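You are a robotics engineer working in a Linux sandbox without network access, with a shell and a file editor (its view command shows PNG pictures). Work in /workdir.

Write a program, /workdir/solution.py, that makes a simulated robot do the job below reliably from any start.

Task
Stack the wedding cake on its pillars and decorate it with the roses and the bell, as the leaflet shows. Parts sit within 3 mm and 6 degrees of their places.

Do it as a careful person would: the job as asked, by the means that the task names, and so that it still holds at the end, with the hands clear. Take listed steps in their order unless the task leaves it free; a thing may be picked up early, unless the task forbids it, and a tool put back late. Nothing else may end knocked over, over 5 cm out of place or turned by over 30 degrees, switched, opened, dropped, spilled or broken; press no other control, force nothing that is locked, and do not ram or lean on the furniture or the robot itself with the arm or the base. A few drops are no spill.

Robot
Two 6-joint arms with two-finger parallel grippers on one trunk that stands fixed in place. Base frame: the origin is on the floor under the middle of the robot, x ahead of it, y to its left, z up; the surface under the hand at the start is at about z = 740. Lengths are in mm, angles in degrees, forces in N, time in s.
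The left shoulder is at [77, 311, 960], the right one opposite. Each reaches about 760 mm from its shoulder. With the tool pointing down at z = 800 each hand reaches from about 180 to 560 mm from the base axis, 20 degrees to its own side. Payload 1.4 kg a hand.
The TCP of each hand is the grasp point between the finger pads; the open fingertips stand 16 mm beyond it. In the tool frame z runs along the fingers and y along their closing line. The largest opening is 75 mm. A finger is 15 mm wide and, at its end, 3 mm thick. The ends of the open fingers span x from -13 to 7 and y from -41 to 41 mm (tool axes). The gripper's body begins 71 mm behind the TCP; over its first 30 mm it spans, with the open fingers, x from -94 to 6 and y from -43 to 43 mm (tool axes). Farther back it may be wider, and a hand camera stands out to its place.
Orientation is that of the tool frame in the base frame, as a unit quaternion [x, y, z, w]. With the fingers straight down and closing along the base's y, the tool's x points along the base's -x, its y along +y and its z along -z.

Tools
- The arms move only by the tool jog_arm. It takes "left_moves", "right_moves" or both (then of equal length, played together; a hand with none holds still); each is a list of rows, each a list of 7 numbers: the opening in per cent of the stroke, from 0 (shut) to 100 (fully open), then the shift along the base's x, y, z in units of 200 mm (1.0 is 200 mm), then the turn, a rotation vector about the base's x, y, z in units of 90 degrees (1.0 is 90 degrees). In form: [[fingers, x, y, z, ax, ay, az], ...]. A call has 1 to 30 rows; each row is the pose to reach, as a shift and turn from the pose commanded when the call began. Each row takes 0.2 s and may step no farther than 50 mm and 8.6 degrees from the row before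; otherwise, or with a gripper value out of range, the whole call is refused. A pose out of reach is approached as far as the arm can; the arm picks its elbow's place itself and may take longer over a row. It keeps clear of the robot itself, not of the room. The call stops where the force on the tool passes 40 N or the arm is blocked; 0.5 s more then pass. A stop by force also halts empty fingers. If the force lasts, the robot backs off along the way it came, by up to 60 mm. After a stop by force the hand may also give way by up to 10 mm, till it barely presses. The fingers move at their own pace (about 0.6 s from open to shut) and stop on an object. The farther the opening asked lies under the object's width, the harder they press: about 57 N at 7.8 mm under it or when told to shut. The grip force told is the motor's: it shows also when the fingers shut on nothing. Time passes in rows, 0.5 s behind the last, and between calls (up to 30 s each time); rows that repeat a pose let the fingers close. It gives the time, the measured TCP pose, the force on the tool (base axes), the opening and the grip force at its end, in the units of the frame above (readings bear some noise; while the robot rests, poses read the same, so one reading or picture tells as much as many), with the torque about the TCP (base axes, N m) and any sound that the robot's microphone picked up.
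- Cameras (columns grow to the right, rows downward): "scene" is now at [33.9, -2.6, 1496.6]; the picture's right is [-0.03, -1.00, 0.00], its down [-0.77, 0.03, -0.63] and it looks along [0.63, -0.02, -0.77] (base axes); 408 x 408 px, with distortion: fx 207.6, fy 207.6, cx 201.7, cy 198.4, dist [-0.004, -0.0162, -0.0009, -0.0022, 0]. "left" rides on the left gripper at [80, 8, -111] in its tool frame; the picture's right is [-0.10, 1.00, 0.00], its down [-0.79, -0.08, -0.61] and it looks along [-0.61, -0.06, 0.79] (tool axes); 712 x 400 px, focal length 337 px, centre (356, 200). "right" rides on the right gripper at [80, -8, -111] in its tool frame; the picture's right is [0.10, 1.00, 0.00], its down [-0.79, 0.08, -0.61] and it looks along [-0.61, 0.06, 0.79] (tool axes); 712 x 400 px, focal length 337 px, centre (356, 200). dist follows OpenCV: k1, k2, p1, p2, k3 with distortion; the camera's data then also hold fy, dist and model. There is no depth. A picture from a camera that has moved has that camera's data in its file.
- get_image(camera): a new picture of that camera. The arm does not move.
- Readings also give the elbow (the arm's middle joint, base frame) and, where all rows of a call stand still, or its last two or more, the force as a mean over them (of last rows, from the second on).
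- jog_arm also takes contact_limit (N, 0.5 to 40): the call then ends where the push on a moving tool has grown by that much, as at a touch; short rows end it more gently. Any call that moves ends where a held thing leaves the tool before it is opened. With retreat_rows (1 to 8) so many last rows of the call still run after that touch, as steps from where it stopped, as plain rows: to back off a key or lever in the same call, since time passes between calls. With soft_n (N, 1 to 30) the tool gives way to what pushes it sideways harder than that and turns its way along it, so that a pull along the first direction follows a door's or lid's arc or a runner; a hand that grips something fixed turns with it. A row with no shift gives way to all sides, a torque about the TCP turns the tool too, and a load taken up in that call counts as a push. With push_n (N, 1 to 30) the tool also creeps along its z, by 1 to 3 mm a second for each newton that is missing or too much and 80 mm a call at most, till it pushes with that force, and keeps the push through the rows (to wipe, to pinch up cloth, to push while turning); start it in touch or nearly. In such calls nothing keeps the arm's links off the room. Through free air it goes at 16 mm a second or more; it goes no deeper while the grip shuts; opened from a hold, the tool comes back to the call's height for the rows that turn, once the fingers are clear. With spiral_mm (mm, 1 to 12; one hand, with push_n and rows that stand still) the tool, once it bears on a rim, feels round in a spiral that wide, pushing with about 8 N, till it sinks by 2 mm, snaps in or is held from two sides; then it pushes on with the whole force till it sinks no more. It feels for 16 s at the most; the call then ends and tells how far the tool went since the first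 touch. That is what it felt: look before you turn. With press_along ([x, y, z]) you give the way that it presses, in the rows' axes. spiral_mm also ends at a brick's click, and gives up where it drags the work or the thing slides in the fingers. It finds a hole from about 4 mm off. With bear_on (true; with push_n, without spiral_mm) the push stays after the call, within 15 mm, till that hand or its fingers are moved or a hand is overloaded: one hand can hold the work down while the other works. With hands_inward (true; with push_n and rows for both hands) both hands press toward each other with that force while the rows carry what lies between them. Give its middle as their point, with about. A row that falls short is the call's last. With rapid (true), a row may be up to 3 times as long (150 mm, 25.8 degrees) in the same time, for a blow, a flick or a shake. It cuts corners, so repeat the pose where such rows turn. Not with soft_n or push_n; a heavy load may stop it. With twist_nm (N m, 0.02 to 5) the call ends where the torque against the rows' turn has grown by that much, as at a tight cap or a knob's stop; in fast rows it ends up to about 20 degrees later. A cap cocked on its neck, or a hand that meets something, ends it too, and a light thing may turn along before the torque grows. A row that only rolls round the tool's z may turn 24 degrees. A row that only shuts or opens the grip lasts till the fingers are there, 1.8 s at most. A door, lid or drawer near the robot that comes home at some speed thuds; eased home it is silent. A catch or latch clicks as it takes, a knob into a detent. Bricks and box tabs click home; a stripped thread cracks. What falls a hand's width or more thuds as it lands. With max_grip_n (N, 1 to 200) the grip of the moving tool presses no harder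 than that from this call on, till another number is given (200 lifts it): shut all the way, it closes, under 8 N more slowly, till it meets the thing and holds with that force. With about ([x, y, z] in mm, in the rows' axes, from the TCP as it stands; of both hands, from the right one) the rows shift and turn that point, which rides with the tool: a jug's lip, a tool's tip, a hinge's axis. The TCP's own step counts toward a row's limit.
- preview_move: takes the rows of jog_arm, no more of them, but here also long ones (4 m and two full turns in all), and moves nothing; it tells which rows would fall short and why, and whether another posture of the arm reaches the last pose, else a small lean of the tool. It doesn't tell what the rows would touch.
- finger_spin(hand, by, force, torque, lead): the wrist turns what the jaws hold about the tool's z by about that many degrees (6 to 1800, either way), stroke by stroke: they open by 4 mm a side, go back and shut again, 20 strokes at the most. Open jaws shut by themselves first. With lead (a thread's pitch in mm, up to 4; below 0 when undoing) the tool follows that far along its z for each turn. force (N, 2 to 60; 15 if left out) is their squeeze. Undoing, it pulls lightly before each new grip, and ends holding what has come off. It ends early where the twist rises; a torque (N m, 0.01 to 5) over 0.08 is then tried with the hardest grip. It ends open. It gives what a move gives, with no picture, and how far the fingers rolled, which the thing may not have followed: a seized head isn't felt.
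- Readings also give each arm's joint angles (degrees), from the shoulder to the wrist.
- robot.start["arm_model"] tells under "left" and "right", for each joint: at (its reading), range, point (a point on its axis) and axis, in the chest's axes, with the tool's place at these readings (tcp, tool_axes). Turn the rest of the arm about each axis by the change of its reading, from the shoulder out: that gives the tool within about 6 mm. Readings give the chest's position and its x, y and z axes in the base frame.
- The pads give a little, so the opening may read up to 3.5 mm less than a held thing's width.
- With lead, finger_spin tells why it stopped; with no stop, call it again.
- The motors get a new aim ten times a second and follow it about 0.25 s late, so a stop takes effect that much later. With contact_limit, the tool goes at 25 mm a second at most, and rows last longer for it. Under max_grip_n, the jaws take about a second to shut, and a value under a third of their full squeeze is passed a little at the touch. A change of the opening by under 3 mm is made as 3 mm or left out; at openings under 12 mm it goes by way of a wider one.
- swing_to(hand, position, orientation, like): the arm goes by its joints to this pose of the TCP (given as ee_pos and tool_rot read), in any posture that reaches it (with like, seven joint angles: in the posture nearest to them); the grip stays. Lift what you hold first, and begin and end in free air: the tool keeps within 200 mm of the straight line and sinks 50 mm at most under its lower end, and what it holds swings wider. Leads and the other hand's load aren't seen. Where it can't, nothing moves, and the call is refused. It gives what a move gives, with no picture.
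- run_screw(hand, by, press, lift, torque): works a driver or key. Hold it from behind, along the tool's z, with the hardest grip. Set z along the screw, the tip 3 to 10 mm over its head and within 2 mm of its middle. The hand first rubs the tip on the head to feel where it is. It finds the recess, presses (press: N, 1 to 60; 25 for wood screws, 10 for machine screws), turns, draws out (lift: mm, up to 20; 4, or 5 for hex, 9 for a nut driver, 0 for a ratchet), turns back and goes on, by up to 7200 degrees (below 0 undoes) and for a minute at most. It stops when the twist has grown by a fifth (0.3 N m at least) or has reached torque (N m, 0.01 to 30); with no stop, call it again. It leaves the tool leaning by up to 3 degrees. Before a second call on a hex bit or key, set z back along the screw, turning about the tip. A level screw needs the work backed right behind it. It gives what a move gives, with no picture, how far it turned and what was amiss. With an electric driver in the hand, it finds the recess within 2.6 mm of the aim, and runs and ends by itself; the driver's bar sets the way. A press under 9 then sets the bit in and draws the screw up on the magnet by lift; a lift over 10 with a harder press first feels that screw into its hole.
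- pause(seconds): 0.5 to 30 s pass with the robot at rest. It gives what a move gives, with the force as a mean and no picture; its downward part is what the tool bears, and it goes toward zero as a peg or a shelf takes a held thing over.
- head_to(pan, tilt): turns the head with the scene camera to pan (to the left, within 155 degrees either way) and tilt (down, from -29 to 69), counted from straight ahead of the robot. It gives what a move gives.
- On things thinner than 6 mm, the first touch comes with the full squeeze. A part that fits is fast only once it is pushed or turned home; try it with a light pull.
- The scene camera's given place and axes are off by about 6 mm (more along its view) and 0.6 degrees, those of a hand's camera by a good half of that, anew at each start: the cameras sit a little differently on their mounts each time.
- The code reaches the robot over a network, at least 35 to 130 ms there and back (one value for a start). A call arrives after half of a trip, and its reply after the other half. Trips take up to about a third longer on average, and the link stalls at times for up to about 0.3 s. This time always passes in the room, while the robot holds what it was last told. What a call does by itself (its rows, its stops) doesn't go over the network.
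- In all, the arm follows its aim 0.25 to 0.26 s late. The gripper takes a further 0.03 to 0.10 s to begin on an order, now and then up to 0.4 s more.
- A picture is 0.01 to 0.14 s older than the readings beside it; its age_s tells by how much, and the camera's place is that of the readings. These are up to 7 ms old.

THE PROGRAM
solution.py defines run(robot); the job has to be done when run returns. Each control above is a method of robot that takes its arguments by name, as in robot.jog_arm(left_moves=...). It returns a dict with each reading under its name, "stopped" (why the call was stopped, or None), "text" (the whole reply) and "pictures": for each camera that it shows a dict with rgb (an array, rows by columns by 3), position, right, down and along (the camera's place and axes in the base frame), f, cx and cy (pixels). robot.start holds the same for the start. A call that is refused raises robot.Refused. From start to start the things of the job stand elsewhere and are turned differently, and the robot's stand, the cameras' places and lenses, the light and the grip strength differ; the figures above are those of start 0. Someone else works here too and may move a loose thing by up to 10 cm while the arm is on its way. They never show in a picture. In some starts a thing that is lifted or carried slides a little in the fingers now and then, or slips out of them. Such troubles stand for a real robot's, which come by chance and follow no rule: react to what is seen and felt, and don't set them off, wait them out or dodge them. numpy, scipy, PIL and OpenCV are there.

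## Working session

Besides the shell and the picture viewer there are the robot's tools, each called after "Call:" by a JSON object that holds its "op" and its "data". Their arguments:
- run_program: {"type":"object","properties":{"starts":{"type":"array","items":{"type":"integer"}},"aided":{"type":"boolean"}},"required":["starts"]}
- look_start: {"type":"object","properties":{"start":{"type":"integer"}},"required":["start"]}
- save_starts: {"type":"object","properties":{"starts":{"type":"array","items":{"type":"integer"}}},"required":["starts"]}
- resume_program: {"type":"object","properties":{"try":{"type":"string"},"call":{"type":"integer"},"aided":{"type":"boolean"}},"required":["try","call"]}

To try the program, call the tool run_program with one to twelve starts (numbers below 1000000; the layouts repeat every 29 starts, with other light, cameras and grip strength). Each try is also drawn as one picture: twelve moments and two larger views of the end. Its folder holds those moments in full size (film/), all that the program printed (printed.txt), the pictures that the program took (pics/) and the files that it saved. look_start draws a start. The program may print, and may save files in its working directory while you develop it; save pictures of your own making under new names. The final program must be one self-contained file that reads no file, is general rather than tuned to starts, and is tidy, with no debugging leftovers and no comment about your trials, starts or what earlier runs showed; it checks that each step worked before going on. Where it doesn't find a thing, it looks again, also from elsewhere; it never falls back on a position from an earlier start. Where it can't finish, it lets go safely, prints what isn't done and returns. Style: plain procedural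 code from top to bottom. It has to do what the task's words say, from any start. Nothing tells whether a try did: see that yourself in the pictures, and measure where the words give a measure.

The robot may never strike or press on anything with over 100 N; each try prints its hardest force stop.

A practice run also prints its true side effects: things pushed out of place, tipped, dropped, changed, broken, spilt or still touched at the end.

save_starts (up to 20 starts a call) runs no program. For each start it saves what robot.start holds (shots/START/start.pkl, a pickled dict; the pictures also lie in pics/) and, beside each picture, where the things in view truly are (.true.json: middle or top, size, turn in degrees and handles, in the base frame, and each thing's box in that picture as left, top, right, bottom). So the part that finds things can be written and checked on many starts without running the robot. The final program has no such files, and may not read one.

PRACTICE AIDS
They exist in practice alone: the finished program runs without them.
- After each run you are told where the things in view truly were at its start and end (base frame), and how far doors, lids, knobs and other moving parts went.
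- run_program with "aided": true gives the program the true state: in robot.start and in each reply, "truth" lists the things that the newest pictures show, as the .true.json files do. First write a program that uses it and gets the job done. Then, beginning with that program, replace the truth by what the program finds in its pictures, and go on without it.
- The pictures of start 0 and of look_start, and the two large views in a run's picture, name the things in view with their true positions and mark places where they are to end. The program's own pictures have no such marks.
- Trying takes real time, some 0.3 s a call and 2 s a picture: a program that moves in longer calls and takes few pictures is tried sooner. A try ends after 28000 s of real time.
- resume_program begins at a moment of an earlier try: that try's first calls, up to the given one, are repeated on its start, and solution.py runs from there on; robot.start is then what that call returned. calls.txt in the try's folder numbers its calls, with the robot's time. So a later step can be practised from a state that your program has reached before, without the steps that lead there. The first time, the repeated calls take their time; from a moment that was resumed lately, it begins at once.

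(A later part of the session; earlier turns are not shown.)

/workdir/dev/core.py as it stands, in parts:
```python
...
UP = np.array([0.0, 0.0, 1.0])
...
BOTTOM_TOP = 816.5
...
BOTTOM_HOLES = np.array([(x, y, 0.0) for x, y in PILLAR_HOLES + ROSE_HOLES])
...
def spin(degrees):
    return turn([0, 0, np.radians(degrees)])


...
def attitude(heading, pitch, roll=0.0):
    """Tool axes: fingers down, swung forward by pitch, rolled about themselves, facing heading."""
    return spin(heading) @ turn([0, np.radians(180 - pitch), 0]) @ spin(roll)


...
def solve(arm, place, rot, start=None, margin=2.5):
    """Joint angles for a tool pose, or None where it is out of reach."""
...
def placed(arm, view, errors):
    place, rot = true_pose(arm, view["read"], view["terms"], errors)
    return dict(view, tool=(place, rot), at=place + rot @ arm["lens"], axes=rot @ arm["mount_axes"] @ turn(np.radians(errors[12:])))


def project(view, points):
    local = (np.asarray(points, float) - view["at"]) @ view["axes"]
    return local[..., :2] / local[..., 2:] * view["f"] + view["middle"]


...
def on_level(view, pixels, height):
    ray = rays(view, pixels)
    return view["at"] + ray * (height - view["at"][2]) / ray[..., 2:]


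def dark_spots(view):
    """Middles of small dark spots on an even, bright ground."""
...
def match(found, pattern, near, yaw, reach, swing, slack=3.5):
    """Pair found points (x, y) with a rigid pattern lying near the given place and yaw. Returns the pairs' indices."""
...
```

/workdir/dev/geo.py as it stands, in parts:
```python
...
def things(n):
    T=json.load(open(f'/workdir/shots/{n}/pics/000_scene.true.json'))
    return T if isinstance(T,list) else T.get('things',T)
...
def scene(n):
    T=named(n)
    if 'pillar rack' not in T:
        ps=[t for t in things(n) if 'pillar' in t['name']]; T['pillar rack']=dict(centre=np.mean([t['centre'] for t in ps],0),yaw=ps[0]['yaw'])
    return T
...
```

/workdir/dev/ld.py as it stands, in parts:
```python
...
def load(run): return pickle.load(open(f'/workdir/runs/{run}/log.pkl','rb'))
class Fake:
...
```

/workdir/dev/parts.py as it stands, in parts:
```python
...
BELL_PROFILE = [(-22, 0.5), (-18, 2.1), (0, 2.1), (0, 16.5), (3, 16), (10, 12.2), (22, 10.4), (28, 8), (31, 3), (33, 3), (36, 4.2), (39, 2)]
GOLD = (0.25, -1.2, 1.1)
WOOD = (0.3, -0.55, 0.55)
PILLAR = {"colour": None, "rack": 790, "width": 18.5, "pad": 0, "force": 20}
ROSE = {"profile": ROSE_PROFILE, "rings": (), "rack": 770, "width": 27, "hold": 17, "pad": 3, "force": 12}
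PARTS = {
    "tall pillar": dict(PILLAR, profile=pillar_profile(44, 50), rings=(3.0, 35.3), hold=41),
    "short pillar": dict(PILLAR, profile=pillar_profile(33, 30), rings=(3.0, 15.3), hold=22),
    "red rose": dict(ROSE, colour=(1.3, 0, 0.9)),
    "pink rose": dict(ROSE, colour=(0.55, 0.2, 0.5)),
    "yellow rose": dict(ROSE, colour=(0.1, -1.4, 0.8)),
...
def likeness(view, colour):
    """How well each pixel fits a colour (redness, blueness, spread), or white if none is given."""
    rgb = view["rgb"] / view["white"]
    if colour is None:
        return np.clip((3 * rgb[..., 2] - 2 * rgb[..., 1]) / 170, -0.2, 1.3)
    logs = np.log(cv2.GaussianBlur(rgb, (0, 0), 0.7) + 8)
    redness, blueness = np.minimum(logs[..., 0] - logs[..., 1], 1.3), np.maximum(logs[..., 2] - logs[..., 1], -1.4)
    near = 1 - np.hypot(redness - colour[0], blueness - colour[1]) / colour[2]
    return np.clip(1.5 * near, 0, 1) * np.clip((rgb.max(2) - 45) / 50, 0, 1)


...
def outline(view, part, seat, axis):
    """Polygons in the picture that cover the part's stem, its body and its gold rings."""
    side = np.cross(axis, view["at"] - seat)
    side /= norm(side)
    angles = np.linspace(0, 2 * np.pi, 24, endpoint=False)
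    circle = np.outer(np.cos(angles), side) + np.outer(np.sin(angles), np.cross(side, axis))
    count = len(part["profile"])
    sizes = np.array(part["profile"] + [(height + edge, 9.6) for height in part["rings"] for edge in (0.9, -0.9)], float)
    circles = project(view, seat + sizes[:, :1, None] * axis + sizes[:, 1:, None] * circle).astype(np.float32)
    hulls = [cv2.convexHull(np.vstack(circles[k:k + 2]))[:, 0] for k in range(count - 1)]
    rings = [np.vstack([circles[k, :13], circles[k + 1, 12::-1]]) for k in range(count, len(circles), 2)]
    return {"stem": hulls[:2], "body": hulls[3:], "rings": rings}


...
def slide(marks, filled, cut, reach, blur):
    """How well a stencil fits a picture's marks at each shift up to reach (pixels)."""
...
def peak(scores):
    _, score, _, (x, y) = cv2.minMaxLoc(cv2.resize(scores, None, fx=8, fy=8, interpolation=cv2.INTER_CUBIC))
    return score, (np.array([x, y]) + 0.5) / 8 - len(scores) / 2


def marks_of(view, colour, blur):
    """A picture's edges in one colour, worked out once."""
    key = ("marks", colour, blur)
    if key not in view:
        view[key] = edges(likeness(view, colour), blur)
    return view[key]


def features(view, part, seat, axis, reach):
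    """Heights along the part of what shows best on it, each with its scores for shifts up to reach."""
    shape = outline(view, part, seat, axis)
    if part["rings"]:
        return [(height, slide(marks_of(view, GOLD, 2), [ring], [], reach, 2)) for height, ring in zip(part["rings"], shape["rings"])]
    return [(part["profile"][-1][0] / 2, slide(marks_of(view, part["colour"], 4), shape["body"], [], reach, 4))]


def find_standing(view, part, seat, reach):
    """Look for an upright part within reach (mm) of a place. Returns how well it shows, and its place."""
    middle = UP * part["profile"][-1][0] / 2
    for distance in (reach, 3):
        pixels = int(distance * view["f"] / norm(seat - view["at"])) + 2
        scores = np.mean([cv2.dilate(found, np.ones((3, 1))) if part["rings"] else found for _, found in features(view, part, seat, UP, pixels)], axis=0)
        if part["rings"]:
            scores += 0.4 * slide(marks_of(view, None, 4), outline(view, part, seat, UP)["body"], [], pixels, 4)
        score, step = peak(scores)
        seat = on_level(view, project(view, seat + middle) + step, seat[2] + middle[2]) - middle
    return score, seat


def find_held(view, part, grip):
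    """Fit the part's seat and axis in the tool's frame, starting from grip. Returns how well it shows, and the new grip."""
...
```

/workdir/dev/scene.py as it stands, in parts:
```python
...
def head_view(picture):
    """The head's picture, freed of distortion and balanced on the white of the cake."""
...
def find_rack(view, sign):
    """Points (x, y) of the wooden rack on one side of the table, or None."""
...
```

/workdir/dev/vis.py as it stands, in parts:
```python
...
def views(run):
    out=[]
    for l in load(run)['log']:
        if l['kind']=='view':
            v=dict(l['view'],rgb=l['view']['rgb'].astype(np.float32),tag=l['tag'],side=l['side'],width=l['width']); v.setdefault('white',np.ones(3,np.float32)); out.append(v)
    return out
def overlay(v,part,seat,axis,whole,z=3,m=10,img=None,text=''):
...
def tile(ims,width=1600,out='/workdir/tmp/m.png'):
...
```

```bash
cd /workdir; cat runs/020_start0/printed.txt | cut -c1-220; cat dev/vis.py dev/views.py dev/ld.py; cat tmp/cr.py; tail -30 solution.py | cut -c1-200
```

```text
cal [(0, 9), (0, 8), (0, 9), (0, 10), (0, 9), (1, 8), (1, 8), (1, 9), (1, 10), (1, 9)] 49.24452514372663 [407.74 -26.88  -1.04] 
 [ 0.04 -0.41  0.06 -0.41  0.62  1.79  0.    0.05 -0.    0.41  0.51  0.4   0.15 -0.12 -0.02] [  85.5    -9.78 -113.15] 
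 [-0.64 -0.11  0.    0.51 -0.39  1.11  0.    0.06 -0.    0.44  0.43  0.4  -0.11  0.14 -0.01] [  74.43    9.81 -104.05]
MARK ready 29
stock [('short', [548.0, 202.0], 0.31), ('short', [536.0, 304.0], 0.31), ('short', [543.0, 253.0], 0.3), ('tall ', [594.0, 260.0], 0.29), ('tall ', [588.0, 311.0], 0.27)]
plan tall pillar 1 room 8.0 hold 41 pitch 24
  stand 0.36 [591.76 262.55 790.  ]
  stand 0.42 [591.26 261.41 790.  ]
  took 17.4 [14.36  0.   34.83]
  held 0.17 [12.81  0.04 38.  ] [-22.61   0.75 -52.64] (0.93, array([-0.69, -2.31])) holes 2 True [439.29 -59.34 816.09]
  held 0.17 [12.23 -0.19 39.39] [-22.84   0.87 -52.54] (0.91, array([-1.44, -1.56])) holes 2 True [441.01 -57.95 816.09]
  start [-0.12  0.36 -0.52] tries 1 probe [-2.31  1.7  -5.26] entry [ -5.6    4.85 -12.95]
  held 0.20 [15.51 -0.36 36.96] [-27.73   0.89 -50.14] (0.95, array([-0.56, -3.31])) holes 2 True [441.24 -57.67 816.54]
  held 0.24 [15.15 -0.46 38.06] [-27.96   0.84 -50.01] (0.95, array([ 0.31, -1.31])) holes 2 True [440.41 -57.82 816.13]
  start [-0.24  0.52 -0.13] tries 2 probe [ 1.01 -1.01 -1.31] entry [0.78 0.77 0.26]
  rest [ 0.48  0.12 -0.52]
  check 0.17 [ 1.07 -0.47  0.  ]
plan tall pillar 0 room 8.0 hold 41 pitch 24
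  stand 0.33 [585.14 313.5  790.  ]
  stand 0.41 [583.71 313.86 790.  ]
  took 17.9 [17.16  0.   36.06]
  held 0.14 [15.48 -0.52 38.91] [-23.32   1.23 -52.33] (0.99, array([-0.44, -2.44])) holes 4 True [440.86   6.05 815.97]
  held 0.15 [15.03 -0.67 40.18] [-23.62   1.39 -52.19] (0.95, array([-0.31, -1.56])) holes 4 True [441.27   7.43 815.39]
  start [-0.23  0.    2.2 ] tries 3 probe [-2.42  2.64 -6.38] entry [ -6.62   5.48 -12.59]
  held 0.18 [19.36 -0.41 34.54] [-27.81   0.41 -50.1 ] (0.99, array([-1.81, -5.31])) holes 4 True [442.2    7.62 816.05]
  held 0.18 [19.62 -0.6  35.03] [-30.2    0.88 -48.69] (0.98, array([-1.69, -3.56])) holes 4 True [441.63   7.64 815.54]
  start [0.46 0.42 0.44] tries 1 probe [-3.12  1.46 -6.44] entry [ -6.77   5.8  -14.11]
  held 0.28 [23.99 -0.47 30.11] [-33.36   0.31 -46.58] (0.82, array([-2.69, -5.31])) holes 4 True [442.4    8.   816.36]
  held 0.28 [24.3  -0.23 29.59] [-33.64   0.06 -46.38] (0.79, array([-3.94, -3.69])) holes 2 False [441.36   7.8  815.64]
  start [-0.18  0.34 -0.1 ] tries 3 probe [ 0.4  -0.02 -0.6 ] entry [ 0.14 -0.14  0.22]
  rest [ -2.61   3.83 -22.47]
  check 0.14 [ 1.49 -0.76  0.  ]
stock [('short', [549.0, 202.0], 0.3), ('short', [536.0, 304.0], 0.3), ('short', [542.0, 253.0], 0.3), ('tall ', [599.0, 209.0], 0.27)]
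plan tall pillar 2 room 8.0 hold 41 pitch 24
  stand 0.32 [598.37 208.59 790.  ]
  stand 0.41 [598.37 208.59 790.  ]
  took 17.4 [14.62 -0.   34.29]
  held 0.17 [12.76 -0.41 36.03] [-23.25   1.23 -52.36] (0.93, array([-0.44, -2.31])) holes 4 True [375.78 -59.29 816.72]
  held 0.17 [12.23 -0.44 37.54] [-23.92   1.12 -52.06] (0.88, array([-0.56, -2.19])) holes 3 True [376.51 -57.98 816.97]
  start [-0.4  -0.15  0.39] tries 2 probe [-1.69  2.76 -6.64] entry [ -6.78   7.75 -13.56]
  held 0.22 [15.92 -0.84 35.43] [-28.14   1.13 -49.9 ] (0.97, array([-1.69, -2.44])) holes 3 True [377.54 -57.66 817.31]
  held 0.21 [15.7  -0.87 36.27] [-28.66   1.31 -49.6 ] (0.95, array([-1.19, -1.31])) holes 3 True [376.6  -57.66 817.13]
  start [1.77 1.57 0.11] tries 3 probe [-2.25  0.3  -5.06] entry [ -5.6    6.59 -14.22]
  held 0.28 [19.06 -1.25 33.64] [-32.59   1.33 -47.11] (0.96, array([-2.19, -2.69])) holes 3 True [377.37 -57.67 817.52]
  held 0.27 [18.84 -1.17 34.47] [-33.16   1.37 -46.71] (0.95, array([-1.56, -1.44])) holes 3 True [376.63 -57.53 817.01]
  start [-0.12  0.21 -0.41] tries 3 probe [-1.89  1.83 -4.85] entry [ -5.59   5.42 -13.35]
  held 0.26 [21.82 -1.35 31.81] [-36.34   1.56 -44.27] (0.96, array([-2.19, -2.44])) holes 2 False [377.64 -58.02 817.43]
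  held 0.26 [21.76 -1.17 32.31] [-36.55   1.44 -44.1 ] (0.95, array([-2.56, -0.56])) holes 2 False [376.49 -57.49 817.45]
  start [-0.1  -0.23 -0.6 ] tries 1 probe [ 1.25  0.49 -1.23] entry [ 0.51 -0.57  0.63]
  rest [ 0.83  0.73 -0.51]
  check 0.24 [ 0.9  -0.37  0.  ]
stock [('short', [542.0, 253.0], 0.29), ('short', [548.0, 202.0], 0.28), ('short', [537.0, 304.0], 0.28)]
stock [('short', [536.0, 304.0], 0.31), ('short', [549.0, 202.0], 0.28), ('short', [543.0, 253.0], 0.27)]
stock [('short', [536.0, 304.0], 0.29), ('short', [549.0, 202.0], 0.29), ('short', [542.0, 253.0], 0.28)]
Traceback (most recent call last):
  File "solution.py", line 936, in run
    try: experiment(Counted(robot))
         ~~~~~~~~~~^^^^^^^^^^^^^^^^
  File "solution.py", line 940, in experiment
    for k in far_first(L,B,range(4)): decorate(L,W,'tall pillar',B,k)
                                      ~~~~~~~~^^^^^^^^^^^^^^^^^^^^^^^
  File "solution.py", line 835, in decorate
    raise Failed("no %s could be taken" % name)
<run_path>.Failed: no tall pillar could be taken
import sys,time; sys.path.insert(0,'/workdir/dev')
from geo import *
exec(open('/workdir/dev/parts.py').read())
def views(run):
    out=[]
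    for l in load(run)['log']:
        if l['kind']=='view':
            v=dict(l['view'],rgb=l['view']['rgb'].astype(np.float32),tag=l['tag'],side=l['side'],width=l['width']); v.setdefault('white',np.ones(3,np.float32)); out.append(v)
    return out
def overlay(v,part,seat,axis,whole,z=3,m=10,img=None,text=''):
    c=outline(v,part,seat,axis); F=c['body']+(c['stem'] if whole else [])
    src=v['rgb'] if img is None else np.repeat(np.clip(img*200,0,255)[...,None],3,2).astype(np.float32)
    corner,size=frame(F,m); piece=crop(src,corner,size)
    big=cv2.resize(piece,None,fx=z,fy=z,interpolation=cv2.INTER_CUBIC).clip(0,255).astype(np.uint8)[...,::-1].copy()
    up=lambda P:[(k-corner+.5)*z-.5 for k in P]
    s=stencil(up(F),up(c['rings']),np.zeros(2),size*z)>.5
    e=s^cv2.erode(s.astype(np.uint8),np.ones((3,3))).astype(bool)
    big[e]=(255,0,0)
    big=big[::-1,::-1].copy(); cv2.putText(big,text,(2,12),0,0.45,(0,0,255),1)
    return big
def tile(ims,width=1600,out='/workdir/tmp/m.png'):
    rows=[[]]
    for i in ims:
        if sum(k.shape[1] for k in rows[-1])+i.shape[1]>width and rows[-1]: rows.append([])
        rows[-1].append(i)
    R=[]
    for r in rows:
        h=max(i.shape[0] for i in r); x=np.hstack([cv2.copyMakeBorder(i,0,h-i.shape[0],0,0,0) for i in r])
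        R.append(x)
    W=max(x.shape[1] for x in R)
    cv2.imwrite(out,np.vstack([cv2.copyMakeBorder(x,0,0,0,W-x.shape[1],0) for x in R]))
def pnp(v,cake,yaw):
    spots=dark_spots(v); m=match(on_level(v,spots,816.5),BOTTOM_HOLES,cake,yaw,15,10)
    seen,which=np.array(m[0]).T; H=BOTTOM_HOLES[which]@spin(yaw).T+cake
    def mk(x): return dict(v,at=v['at']+x[:3],axes=turn(np.radians(x[3:]))@v['axes'])
    f=least_squares(lambda x:np.r_[(project(mk(x),H)-spots[seen]).ravel()/.3,x/[3,3,2,.4,.4,.6]],np.zeros(6))
    print('pnp',len(seen),f.x,np.abs(f.fun[:-6]).max()*.3)
    return mk(f.x)
def marked(v,pts,c,size,z=6):
    corner=np.round(c).astype(int)-np.array(size)//2
    big=cv2.resize(crop(v['rgb'],corner,np.array(size)),None,fx=z,fy=z,interpolation=cv2.INTER_CUBIC).clip(0,255).astype(np.uint8)[...,::-1].copy()
    for p in pts: cv2.circle(big,tuple(np.round(((p-corner+.5)*z-.5)*16).astype(int).tolist()),16,(255,0,0),-1,shift=4)
    return big[::-1,::-1].copy()
import sys; sys.path.insert(0,'/workdir/dev')
from ld import *
import cv2
# views.py run cols scale tagregex [first last] 
import re
run,cols,scale,rx=sys.argv[1],int(sys.argv[2]),float(sys.argv[3]),sys.argv[4]
V=[(i,l) for i,l in enumerate([l for l in load(run)['log'] if l['kind']=='view']) if re.search(rx,'%s %s'%(l['side'],l['tag']))]
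if len(sys.argv)>5: V=[v for v in V if int(sys.argv[5])<=v[0]<=int(sys.argv[6])]
ims=[]
for i,l in V:
    im=l['view']['rgb'][::-1,::-1,::-1].copy()
    im=cv2.resize(im,None,fx=scale,fy=scale,interpolation=cv2.INTER_CUBIC if scale>1 else cv2.INTER_AREA)
    cv2.putText(im,'%d %s %s'%(i,l['side'],l['tag']),(4,14),0,0.5,(255,0,0),1); ims.append(im)
while len(ims)%cols: ims.append(np.zeros_like(ims[0]))
cv2.imwrite('/workdir/tmp/m.png',np.vstack([np.hstack(ims[i:i+cols]) for i in range(0,len(ims),cols)]))
import sys,pickle
import numpy as np
np.set_printoptions(suppress=True,linewidth=200,precision=2)
def load(run): return pickle.load(open(f'/workdir/runs/{run}/log.pkl','rb'))
class Fake:
    def __init__(s,n=0): s.start=pickle.load(open(f'/workdir/shots/{n}/start.pkl','rb'))
def cradle(c,z,h,p,inward=np.zeros(3)):
    r=attitude(h,p)
    return np.r_[c[:2],z]-61.5*spin(h)[:,0]-r@[-7,0,11.]+inward,r
def both(arms,goals,step):
    paths=[]
    G=[to_reading(a,*g)[:2] for a,g in zip(arms,goals)]
    n=max(len(line(a['aim'],g,step)) for a,g in zip(arms,G))
    for a,(p1,r1) in zip(arms,G):
        p0,r0=a['aim']; sw=turn_of(r1@r0.T)
        paths.append([(p0+(p1-p0)*min(k,n)/n,turn(sw*min(k,n)/n)@r0) for k in range(1,n+2)])
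    play_together(arms,paths)
    for a in arms: show(a)
    pickle.dump(dict(log=LOG, marks=MARKS, **k), open('log.pkl', 'wb'))
def show(arm, t=''):
    p, r = true_pose(arm)
    print(t, arm['side'], 'true', p.round(1), 'lag', (arm['read'][0] - arm['aim'][0]).round(1), np.degrees(turn_of(arm['read'][1] @ arm['aim'][1].T)).round(1), 'F', arm['force'], 'w', arm['width'], 'q
def truth(robot, camera='scene'):
    return robot.get_image(camera=camera).get('truth')
def thing(robot, name, camera='scene'):
    r = [t for t in truth(robot, camera) if t['name'] == name]
    return r[0] if r else None
def dev_start(robot):
    L, R = new_arm(robot, 'left'), new_arm(robot, 'right')
    travel(R, [300, -400, 980], attitude(0, 10))
    for _ in range(3):
        t = thing(robot, 'bottom tier')
        r = calibrate([R, L], np.array(t['centre'][:2]), t['yaw'] + 90)
        if r: return L, R, r[0], r[1]
def tr(arm, p, a, tag=None):
    try:
        travel(arm, p, a); show(arm)
        if tag: return look(arm, tag)
    except Failed as e: print(e)
def run(robot):
    try: experiment(Counted(robot))
    finally: save()
def experiment(robot):
    L,R,W=prepare(robot); mark('ready',L,R,W=W); B=W['tiers']['bottom']
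    for k in far_first(L,B,range(4)): decorate(L,W,'tall pillar',B,k)
    park(L); mark('pillars',L,R,W=W)
    for k in range(6): decorate(R,W,ROSE_ORDER[k],B,4+k)
    park(R); mark('roses',L,R,W=W)
```

```bash
cd /workdir; ls runs/020_start0 runs/020_start0/film; ls runs/020_start0/pics | head -80; ls tmp
```

```text
runs/020_start0:
calls.txt
film
film.png
log.pkl
pics
printed.txt
solution.py

runs/020_start0/film:
00_0s.png
01_17s.png
02_42s.png
03_55s.png
04_73s.png
05_92s.png
06_117s.png
07_141s.png
08_161s.png
09_190s.png
10_232s.png
11_248s.png
000_left.json
000_left.png
000_right.json
000_right.png
000_scene.json
000_scene.png
004_scene.json
004_scene.png
008_right.json
008_right.png
010_right.json
010_right.png
012_right.json
012_right.png
015_right.json
015_right.png
017_right.json
017_right.png
022_left.json
022_left.png
025_left.json
025_left.png
027_left.json
027_left.png
029_left.json
029_left.png
032_left.json
032_left.png
037_scene.json
037_scene.png
039_left.json
039_left.png
043_left.json
043_left.png
045_left.json
045_left.png
052_left.json
052_left.png
054_left.json
054_left.png
061_left.json
061_left.png
064_left.json
064_left.png
075_left.json
075_left.png
078_left.json
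078_left.png
081_left.json
081_left.png
088_left.json
088_left.png
090_left.json
090_left.png
100_left.json
100_left.png
102_left.json
102_left.png
109_left.json
109_left.png
112_left.json
112_left.png
123_left.json
123_left.png
126_scene.json
126_scene.png
128_left.json
128_left.png
131_left.json
131_left.png
134_left.json
134_left.png
140_left.json
140_left.png
142_left.json
142_left.png
150_left.json
150_left.png
152_left.json
152_left.png
a.py
all.png
b.py
cr.py
m.png
m2.png
s0.png
views.pkl
z.py
```

```bash
cd /workdir; python3 - <<'E'
import sys; sys.path.insert(0,'dev')
from ld import *
V=[l for l in load('020_start0')['log'] if l['kind']=='view']
for i,l in enumerate(V): print(i,l['call'],l['side'],l['tag'],end=' | ')
E
python3 dev/views.py 020_start0 2 1.1 'left' 10 17
```

```text
0 7 right calibrate | 1 9 right calibrate | 2 11 right calibrate | 3 13 right calibrate | 4 15 right calibrate | 5 19 left calibrate | 6 21 left calibrate | 7 23 left calibrate | 8 25 left calibrate | 9 27 left calibrate | 10 33 left take_stock | 11 36 left take | 12 38 left take | 13 43 left plant | 14 45 left plant | 15 51 left plant | 16 53 left plant | 17 62 left decorate | 18 65 left take | 19 67 left take | 20 72 left plant | 21 74 left plant | 22 82 left plant | 23 84 left plant | 24 90 left plant | 25 92 left plant | 26 102 left decorate | 27 106 left take_stock | 28 109 left take | 29 111 left take | 30 116 left plant | 31 118 left plant | 32 125 left plant | 33 127 left plant | 34 135 left plant | 35 137 left plant | 36 145 left plant | 37 147 left plant | 38 155 left decorate | 39 159 left take_stock | 40 163 left take_stock | 41 167 left take_stock | 
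```

View /workdir/tmp/m.png

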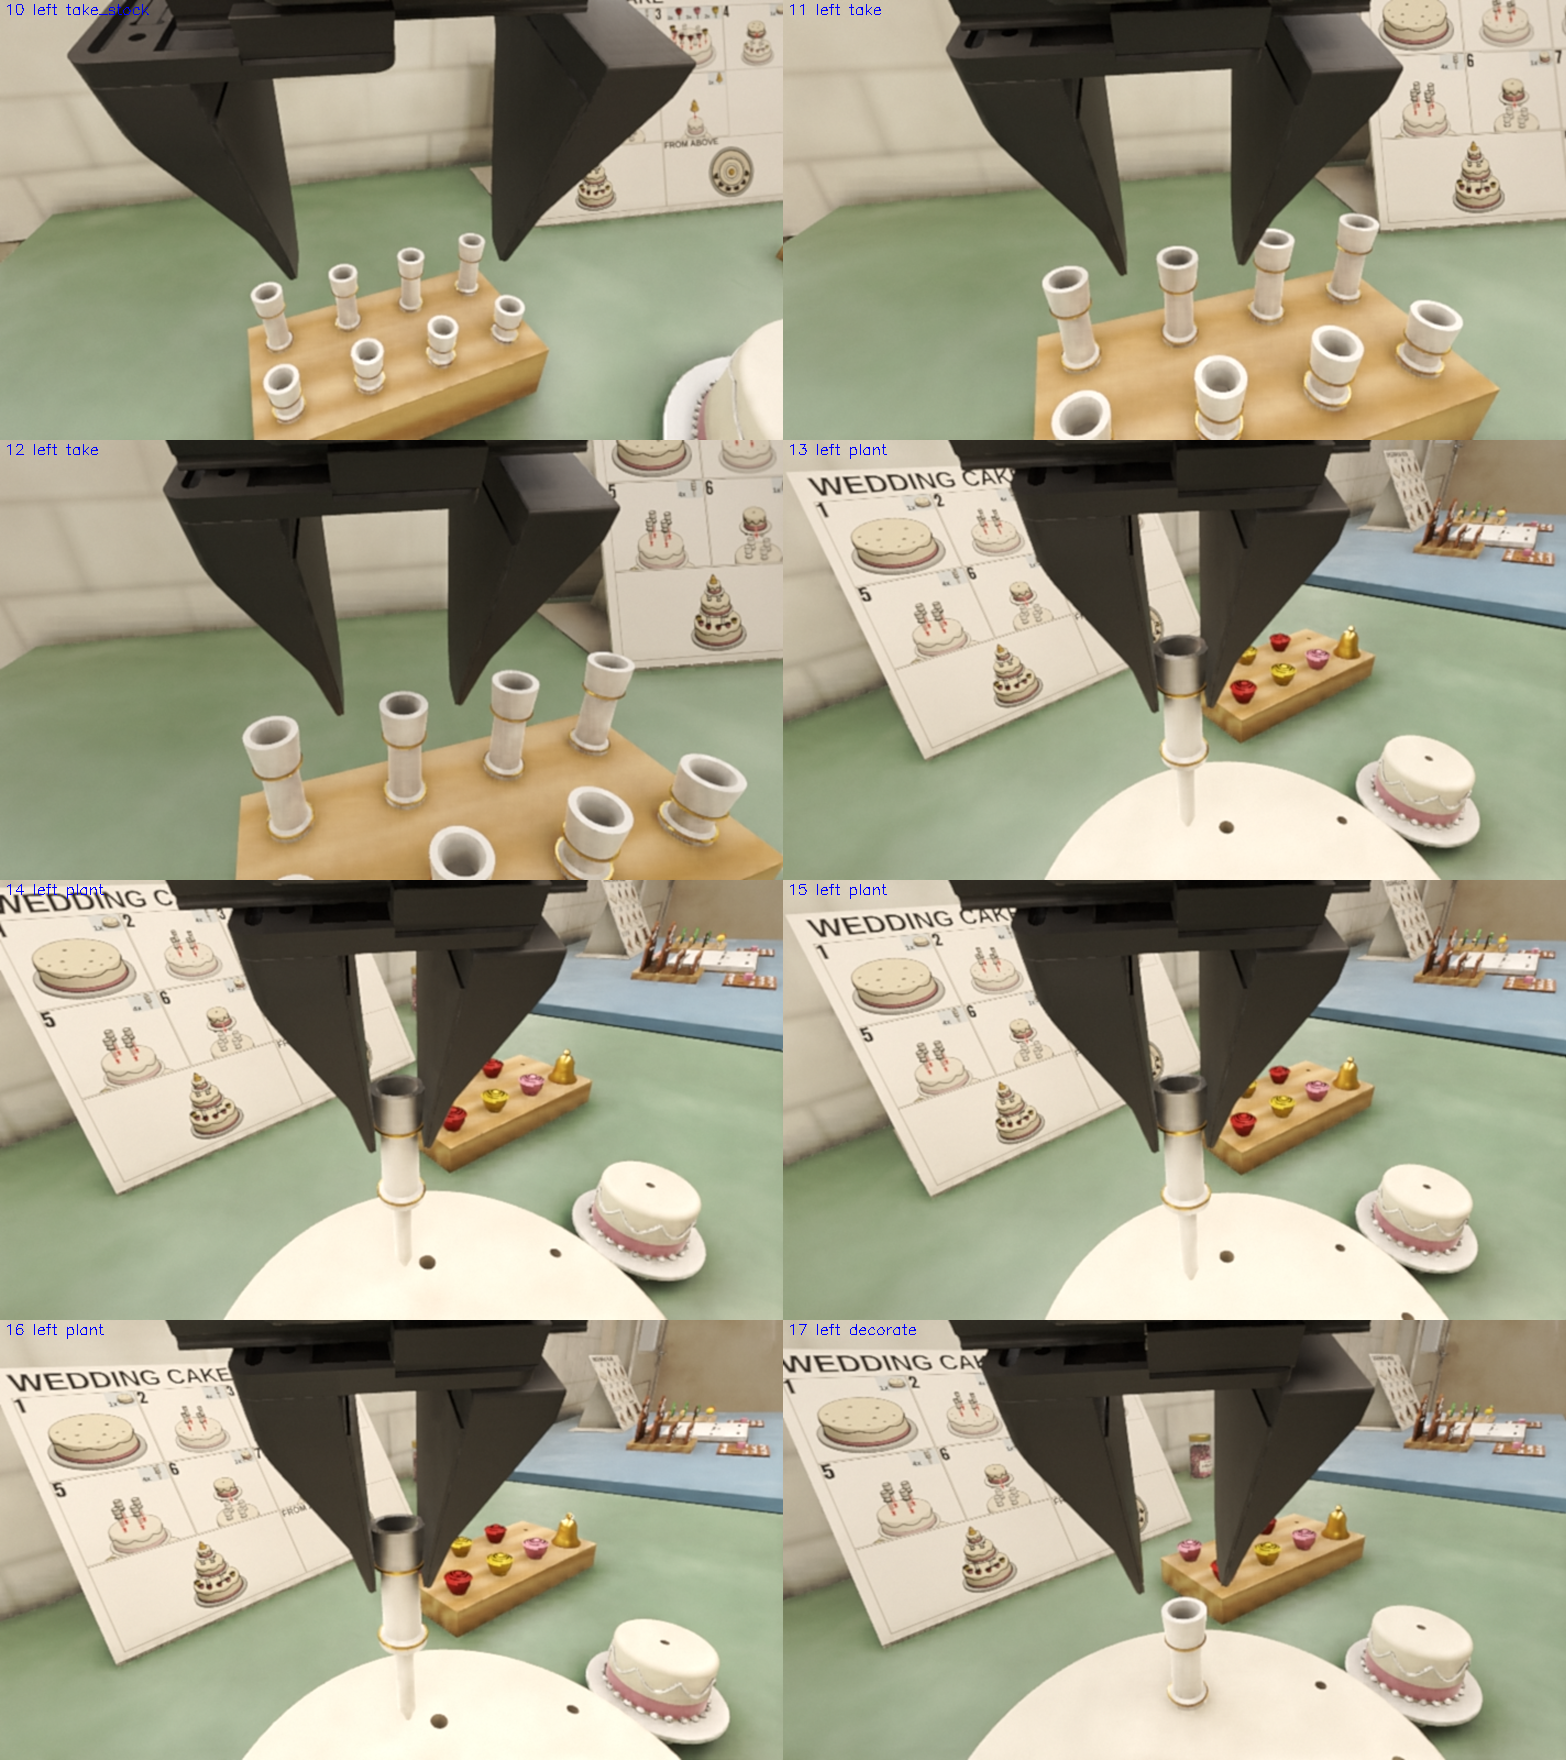

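```bash
cd /workdir; cat dev/geo.py | head -50; cat > dev/an_back.py <<'E'
import sys; sys.path.insert(0,'/workdir/dev')
from ld import *
exec(open('/workdir/dev/core.py').read())
run=sys.argv[1]; st=int(sys.argv[2])
D=load(run); M=D['marks'][sys.argv[3]]
F=Fake(st)
arms={'left':dict(M['L']),'right':dict(M['R'])}
B=M['state']['W']['tiers']['bottom']
last={}; S=[]
for l in D['log']:
    if l['kind']=='play': last[l['side']]=l
    if l['kind']=='view':
        a=arms[l['side']]; p=last[l['side']]; a['q']=p['q']
        lag=solve(a,*p['aim'],margin=-5)-solve(a,*p['read'],margin=-5)
        v=placed(a,dict(l['view'],rgb=l['view']['rgb'].astype(np.float32)),a['errors'])
        sp=dark_spots(v)
        if not len(sp): continue
        seen,holes=match(on_level(v,sp,BOTTOM_TOP),BOTTOM_HOLES,B['top'],B['yaw'],10,8)
        if len(seen)>=2:
            S.append((l['side'],v,sp[seen],holes,lag,l['tag']))
            H=BOTTOM_HOLES[holes]@spin(B['yaw']).T+B['top']
            d=(on_level(v,sp[seen],BOTTOM_TOP)-H).mean(0); b=np.radians(np.degrees(np.arctan2(*(H.mean(0)-a['points'][0])[1::-1])))
            print(l['call'],l['side'],l['tag'],len(seen),'lag',np.degrees(lag),'radial %.2f tang %.2f'%(d[0]*np.cos(b)+d[1]*np.sin(b),-d[0]*np.sin(b)+d[1]*np.cos(b)))
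E
python3 dev/an_back.py 020_start0 0 ready
```

```text
import sys,json; sys.path.insert(0,'/workdir/dev')
from ld import *
exec(open('/workdir/dev/core.py').read())
def things(n):
    T=json.load(open(f'/workdir/shots/{n}/pics/000_scene.true.json'))
    return T if isinstance(T,list) else T.get('things',T)
def named(n): return {t['name']:t for t in things(n)}
def body_pts(s):
    P=[(x,y,z,0) for x in (-94,-70,-44,-20,6) for y in (-43,-20,0,20,43) for z in (-71,-101)]
    P+=[(x,y,z,0) for x in (-55,-25,6) for y in (-63,63) for z in (-53,-72)]
    P+=[(-44,0,z,35) for z in (-110,-140,-170)]+[(88,8*s,-120,27),(45,0,-130,10)]
    return np.array(P,float)
def arm_pts(arm,q):
    p,r,ax,pts=chain(arm,q); B=body_pts(arm['sign'])
    P=[np.c_[p+B[:,:3]@r.T,B[:,3]]]
    P.append([np.r_[pts[4]+15*ax[4],42]]+[np.r_[pts[3]+(pts[2]-pts[3])*t,40] for t in np.linspace(0,1,6)])
    return np.vstack(P)
def cyl(P,c,r,top): return np.hypot(np.maximum(np.hypot(P[:,0]-c[0],P[:,1]-c[1])-r,0),np.maximum(P[:,2]-top,0))-P[:,3]
def box(P,c,yaw,hx,hy,lo,top):
    l=(P[:,:3]-[c[0],c[1],0])@spin(yaw)
    return np.linalg.norm(np.c_[np.maximum(abs(l[:,0])-hx,0),np.maximum(abs(l[:,1])-hy,0),np.maximum(np.maximum(l[:,2]-top,lo-l[:,2]),0)],axis=1)-P[:,3]
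def clear(P,T):
    b=T['bottom tier']['centre']; k=T['pillar rack']
    d={'t':(P[:,2]-P[:,3]-740).min(),'b':min(cyl(P,b,100,817).min(),cyl(P,b,95,840).min(),cyl(P,b,56,866).min(),cyl(P,b,118,747).min()),
       'r':min(box(P,k['centre'],k['yaw']+90,50,105,700,790).min(),box(P,k['centre'],k['yaw']+90,37,90,700,820).min()),'s':box(P,[0,0],0,165,430,798,856).min()}
    return d
def reach(arm,p,r):
    s=arm['sign']
    for q in ([-30*s,45,120,20,60,0],[20*s,50,90,30,90,90],[20*s,50,90,30,90,-90]):
        arm['q']=np.radians(q); g=to_reading(arm,p,r)
        if g: return g
def scene(n):
    T=named(n)
    if 'pillar rack' not in T:
        ps=[t for t in things(n) if 'pillar' in t['name']]; T['pillar rack']=dict(centre=np.mean([t['centre'] for t in ps],0),yaw=ps[0]['yaw'])
    return T
def ok(arm,p,r,T,m=3):
    g=reach(arm,p,r)
    if not g: return '.'
    d=clear(arm_pts(arm,g[2]),T); d['t']+=4; k=min(d,key=d.get)
    return k if d[k]<m else '#'
L,R=new_arm(Fake(0),'left'),new_arm(Fake(0),'right')
7 right calibrate 9 lag [ 0.14  0.4   0.08 -0.28 -0.2  -0.39] radial 0.13 tang 1.17
9 right calibrate 8 lag [-0.08  0.09  0.49 -0.67 -0.13  0.19] radial -0.12 tang -1.13
11 right calibrate 9 lag [ 0.22  0.51 -0.59  0.44  0.39  0.  ] radial -0.14 tang -0.06
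13 right calibrate 10 lag [ 0.01  0.3   0.18 -0.29  0.05  0.23] radial -0.09 tang 0.63
15 right calibrate 9 lag [-0.13 -0.1  -0.25  0.39 -0.18  0.06] radial 0.29 tang -0.64
19 left calibrate 8 lag [ 0.38  0.03  0.07 -0.47  0.01 -0.13] radial -0.02 tang 0.01
21 left calibrate 8 lag [-0.02 -0.24  0.3  -0.35 -0.19  0.15] radial -0.12 tang 1.03
23 left calibrate 9 lag [ 0.16  0.64 -0.85  0.63  0.24  0.08] radial 0.06 tang -0.61
25 left calibrate 10 lag [ 0.18  0.27  0.37 -0.28  0.19  0.53] radial 0.14 tang -1.02
27 left calibrate 9 lag [-0.14 -0.31 -0.03  0.26 -0.14  0.28] radial 0.05 tang 0.83
43 left plant 2 lag [ 0.14  0.27 -0.04  0.11  0.09  0.04] radial -1.00 tang 0.30
45 left plant 2 lag [-0.17 -0.28  0.18 -0.31 -0.08 -0.19] radial -0.68 tang 2.49
51 left plant 2 lag [-0.13 -0.35  0.03 -0.04 -0.28 -0.11] radial -0.39 tang 2.72
53 left plant 2 lag [-0.18  0.17  0.68 -0.44 -0.22  0.31] radial -1.14 tang 2.15
72 left plant 4 lag [ 0.35 -0.53  0.3  -0.39 -0.13 -0.01] radial -1.26 tang 0.95
74 left plant 4 lag [-0.19 -0.01  0.83 -0.67 -0.35  0.08] radial -2.09 tang 2.58
82 left plant 4 lag [-0.02 -0.64  0.48 -0.25 -0.09 -0.27] radial -1.07 tang 3.00
84 left plant 4 lag [-0.17  0.16  0.55 -0.59 -0.36 -0.24] radial -1.86 tang 2.98
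90 left plant 4 lag [-0.06 -0.41  0.31 -0.35 -0.25 -0.29] radial -0.84 tang 3.31
92 left plant 2 lag [-0.17  0.26  0.34 -0.6  -0.34 -0.27] radial -2.15 tang 3.08
102 left decorate 2 lag [-0.01 -0.31  0.27  0.27 -0.09  0.  ] radial -0.95 tang 3.12
116 left plant 4 lag [ 0.36 -0.5   0.33 -0.36  0.07  0.05] radial 1.24 tang 0.47
118 left plant 3 lag [ 0.01  0.46  0.02 -0.15 -0.17 -0.1 ] radial 0.96 tang 1.80
125 left plant 3 lag [ 0.01 -0.73  0.84 -0.75 -0.1   0.18] radial 1.66 tang 2.74
127 left plant 3 lag [-0.02  0.46  0.08 -0.22 -0.37  0.01] radial 1.00 tang 2.09
135 left plant 3 lag [ 0.05 -0.71  0.89 -0.71  0.05  0.13] radial 1.85 tang 2.62
137 left plant 3 lag [-0.11  0.32  0.11 -0.08 -0.36 -0.1 ] radial 0.88 tang 2.24
145 left plant 2 lag [-0.11 -0.18  0.06 -0.08 -0.13 -0.15] radial 2.35 tang 2.65
147 left plant 2 lag [-0.09  0.16  0.39 -0.36 -0.32 -0.11] radial 1.41 tang 2.04
```

```bash
cd /workdir; cat > tmp/a.py <<'E'
exec(open('/workdir/dev/vis.py').read())
exec(open('/workdir/dev/scene.py').read())
import json
from PIL import Image
V=views('020_start0'); v=V[10]
j=json.load(open('runs/020_start0/pics/037_scene.json')); print(j.keys())
pic=dict(j,rgb=np.array(Image.open('runs/020_start0/pics/037_scene.png').convert('RGB')))
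try:
    hv=head_view(pic); rack=find_rack(hv,1); print(cv2.minAreaRect(rack.astype(np.float32)))
except Exception as e: print(e, j)
print([(t['name'],t['centre']) for t in things(0) if 'pillar' in t['name']])
ims=[]
for name,seats in (('tall pillar',[(588,311),(594,260),(599,209),(606,157)]),('short pillar',[(536,304),(543,253),(548,202),(555,150)])):
    for s in seats:
        for nm in ('tall pillar','short pillar'):
            sc,seat=find_standing(v,PARTS[nm],np.array([*s,790.]),16)
            f=[round(peak(x)[0],2) for _,x in features(v,PARTS[nm],seat,UP,2)]
            b=peak(slide(marks_of(v,None,4),outline(v,PARTS[nm],seat,UP)['body'],[],2,4))[0]
            print(name,nm,s,round(sc,2),seat,f,round(b,2))
            if nm==name: ims+=[overlay(v,PARTS[nm],seat,UP,False,z=4),overlay(v,PARTS[nm],seat,UP,False,z=4,img=likeness(v,GOLD))]
tile(ims)
E
python3 tmp/a.py
```

```text
dict_keys(['position', 'right', 'down', 'along', 'f', 'cx', 'cy', 'fy', 'dist', 'model', 'age_s'])
((574.6619262695312, 229.60922241210938), (136.7211151123047, 206.20960998535156), 7.4737548828125)
[('tall pillar', [593.0, 307.0, 793.0]), ('short pillar', [539.0, 300.0, 788.0]), ('tall pillar', [599.0, 255.0, 793.0]), ('short pillar', [546.0, 248.0, 788.0]), ('tall pillar', [606.0, 204.0, 793.0]), ('short pillar', [552.0, 197.0, 788.0]), ('tall pillar', [612.0, 152.0, 793.0]), ('short pillar', [559.0, 145.0, 788.0])]
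tall pillar tall pillar (588, 311) 0.27 [587.93 310.72 790.  ] [0.04, 0.1] 0.58
tall pillar short pillar (588, 311) 0.14 [610.14 315.38 790.  ] [-0.0, 0.1] 0.38
tall pillar tall pillar (594, 260) 0.28 [593.83 259.92 790.  ] [0.08, 0.08] 0.6
tall pillar short pillar (594, 260) 0.16 [617.38 258.21 790.  ] [-0.0, 0.07] 0.42
tall pillar tall pillar (599, 209) 0.23 [599.49 209.62 790.  ] [0.05, 0.04] 0.57
tall pillar short pillar (599, 209) 0.16 [623.87 202.36 790.  ] [0.0, 0.04] 0.42
tall pillar tall pillar (606, 157) 0.2 [605.06 159.4  790.  ] [0.07, 0.03] 0.5
tall pillar short pillar (606, 157) 0.15 [631.45 146.18 790.  ] [-0.0, 0.04] 0.38
short pillar tall pillar (536, 304) 0.17 [522.26 300.61 790.  ] [-0.0, 0.06] 0.43
short pillar short pillar (536, 304) 0.3 [536.61 304.24 790.  ] [-0.02, 0.05] 0.81
short pillar tall pillar (543, 253) 0.2 [525.34 254.32 790.  ] [0.03, 0.0] 0.49
short pillar short pillar (543, 253) 0.3 [542.29 253.04 790.  ] [-0.03, 0.04] 0.81
short pillar tall pillar (548, 202) 0.17 [533.72 208.47 790.  ] [-0.01, 0.08] 0.42
short pillar short pillar (548, 202) 0.31 [548.2  202.32 790.  ] [-0.01, 0.06] 0.77
short pillar tall pillar (555, 150) 0.15 [540.24 162.13 790.  ] [0.01, 0.08] 0.31
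short pillar short pillar (555, 150) 0.24 [554.7  151.85 790.  ] [-0.02, 0.07] 0.6
```

View /workdir/tmp/m.png

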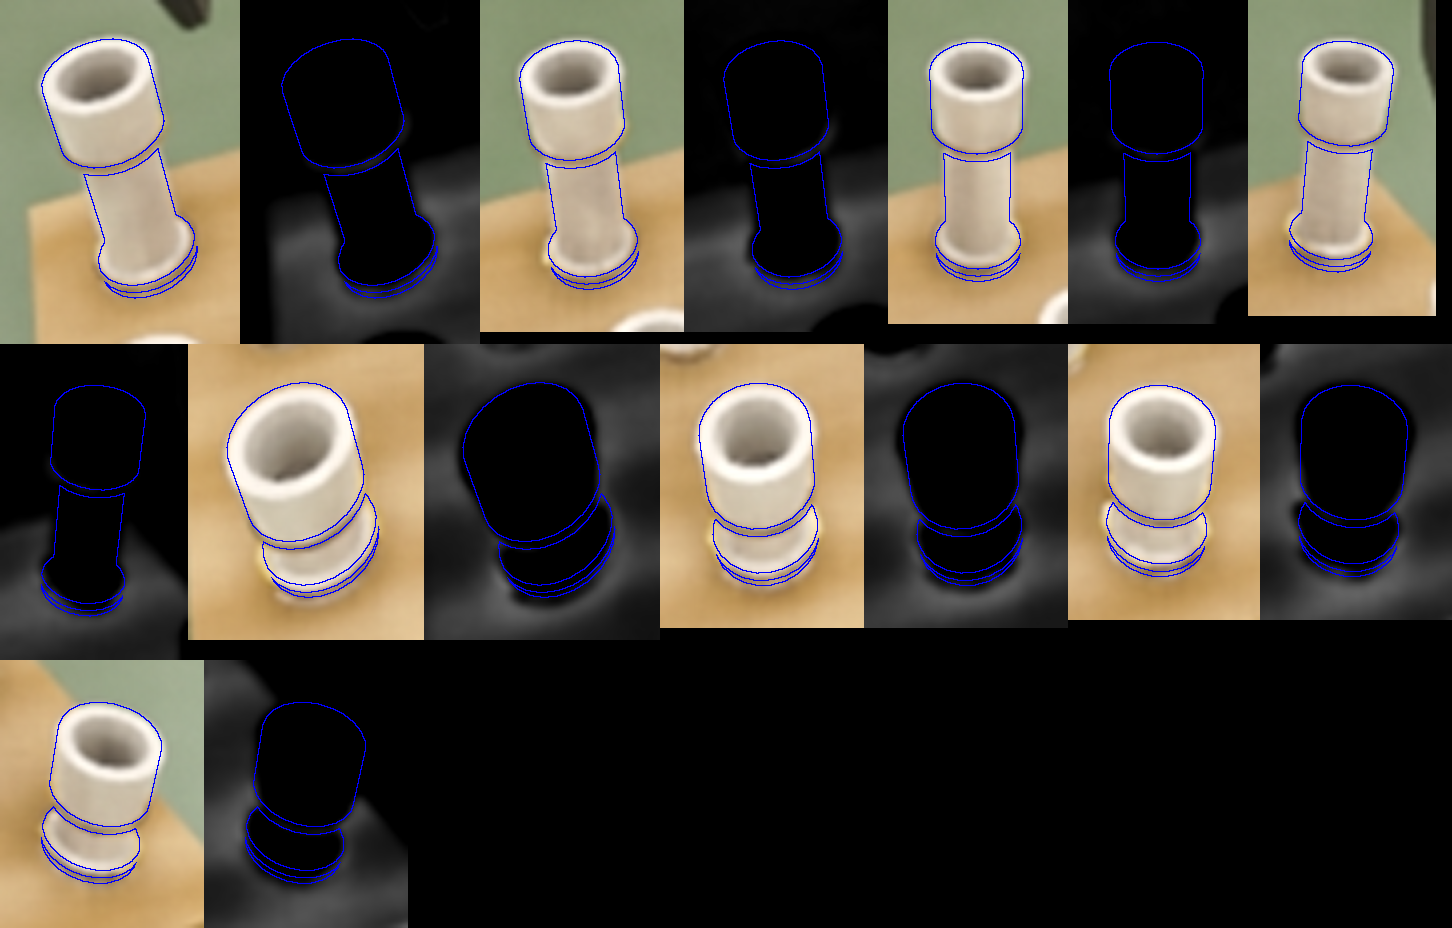

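```bash
cd /workdir; python3 - <<'E'
import re
s=open('dev/parts.py').read()
s=s.replace('''    """How well each pixel fits a colour (redness, blueness, spread), or white if none is given."""
    rgb = view["rgb"] / view["white"]
    if colour is None:
        return np.clip((3 * rgb[..., 2] - 2 * rgb[..., 1]) / 170, -0.2, 1.3)
''','''    """How well each pixel fits a colour: white, gold, or one given by redness, blueness and spread."""
    rgb = view["rgb"] / view["white"]
    if colour == "white":
        return np.clip((3 * rgb[..., 2] - 2 * rgb[..., 1]) / 170, -0.2, 1.3)
    if colour == "gold":
        return np.clip(1.5 * np.log((rgb.min(2, where=[True, True, False], initial=999) + 30) / (rgb[..., 2] + 30)), 0, 1.3)
''')
s=s.replace('GOLD = (0.25, -1.2, 1.1)\n','').replace('marks_of(view, GOLD, 2)','marks_of(view, "gold", 2)').replace('"colour": None','"colour": "white"')
s=s.replace('''    return {"stem": hulls[:2], "body": hulls[3:], "rings": rings}''','''    mouth = [project(view, seat + part["profile"][-1][0] * axis + 6 * circle)] if rings else []
    return {"stem": hulls[:2], "body": hulls[3:], "rings": rings, "mouth": mouth}''')
s=s.replace('''        scores = np.mean([cv2.dilate(found, np.ones((3, 1))) if part["rings"] else found for _, found in features(view, part, seat, UP, pixels)], axis=0)
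        if part["rings"]:
            scores += 0.4 * slide(marks_of(view, None, 4), outline(view, part, seat, UP)["body"], [], pixels, 4)
        score, step = peak(scores)
''','''        shape = outline(view, part, seat, UP)
        score, step = peak(slide(marks_of(view, part["colour"], 4), shape["body"], shape["rings"] + shape["mouth"], pixels, 4))
''')
open('dev/parts.py','w').write(s)
E
cat > tmp/a.py <<'E'
exec(open('/workdir/dev/vis.py').read())
V=views('020_start0'); v=V[10]
ims=[]
for name,seats in (('tall pillar',[(588,311),(594,260),(599,209),(606,157)]),('short pillar',[(536,304),(543,253),(548,202),(555,150)])):
    for s in seats:
        print(name,s,[(round(find_standing(v,PARTS[nm],np.array([*s,790.]),16)[0],2)) for nm in ('tall pillar','short pillar')])
for i in (11,12):
    for s in [(588,311),(594,260),(599,209),(606,157)]: print(i,find_standing(V[i],PARTS['tall pillar'],np.array([*s,790.]),16))
for i in (17,26,38):
    for s in [(441,-58),(441,7),(376,-58),(376,7)]: print(i,s,find_standing(V[i],PARTS['tall pillar'],np.array([*s,816.5]),10))
g=(np.array([14.36,0,34.83]),attitude(0,24).T@UP)
for i in (13,14,15,16):
    v=V[i]; sc,g=find_held(v,PARTS['tall pillar'],g); print(sc,g,v['tipfit'])
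    p,r=v['tool']; ims+=[overlay(v,PARTS['tall pillar'],p+r@g[0],r@g[1],True,z=4),overlay(v,PARTS['tall pillar'],p+r@g[0],r@g[1],True,z=4,img=likeness(v,'gold'))]
tile(ims,2200)
E
python3 tmp/a.py
```

```text
tall pillar (588, 311) [0.62, 0.41]
tall pillar (594, 260) [0.62, 0.45]
tall pillar (599, 209) [0.61, 0.47]
tall pillar (606, 157) [0.54, 0.43]
short pillar (536, 304) [0.4, 0.74]
short pillar (543, 253) [0.44, 0.76]
short pillar (548, 202) [0.37, 0.72]
short pillar (555, 150) [0.3, 0.63]
11 (0.585410475730896, array([585.37, 312.5 , 790.  ]))
11 (0.5724929571151733, array([591.16, 262.64, 790.  ]))
11 (0.45696091651916504, array([597.16, 213.37, 790.  ]))
11 (0.4096672534942627, array([602.28, 165.09, 790.  ]))
12 (0.5221785306930542, array([585.24, 311.03, 790.  ]))
12 (0.5214087963104248, array([591.11, 261.42, 790.  ]))
12 (0.4442404508590698, array([596.76, 212.51, 790.  ]))
12 (0.35184916853904724, array([601.76, 164.62, 790.  ]))
17 (441, -58) (0.36681637167930603, array([441.28, -58.14, 816.5 ]))
17 (441, 7) (0.0414564348757267, array([441.95,  -6.4 , 816.5 ]))
17 (376, -58) (0.06340055167675018, array([381.97, -55.38, 816.5 ]))
17 (376, 7) (0.0, array([366.43,   6.73, 816.5 ]))
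26 (441, -58) (0.4952637553215027, array([441.76, -57.3 , 816.5 ]))
26 (441, 7) (0.25221797823905945, array([442.68,   7.83, 816.5 ]))
26 (376, -58) (0.0534718818962574, array([377.49, -69.8 , 816.5 ]))
26 (376, 7) (0.013447570614516735, array([374.13,  11.14, 816.5 ]))
38 (441, -58) (0.2855881452560425, array([444.64, -60.69, 816.5 ]))
38 (441, 7) (0.24358758330345154, array([445.74,   6.16, 816.5 ]))
38 (376, -58) (0.2788834869861603, array([378.69, -59.53, 816.5 ]))
38 (376, 7) (0.01721162348985672, array([374.67,  -2.14, 816.5 ]))
0.34548449516296387 (array([12.76, -0.13, 38.12]), array([-0.4 ,  0.01, -0.92])) (0.93, array([-1.19, -2.31]))
0.3381600081920624 (array([12.23, -0.24, 39.49]), array([-0.4 ,  0.02, -0.92])) (0.91, array([-1.44, -1.44]))
0.38159364461898804 (array([15.4 , -0.44, 37.22]), array([-0.48,  0.02, -0.87])) (0.95, array([-1.31, -3.44]))
0.39581388235092163 (array([15.06, -0.45, 38.36]), array([-0.49,  0.02, -0.87])) (0.95, array([-0.19, -1.31]))
```

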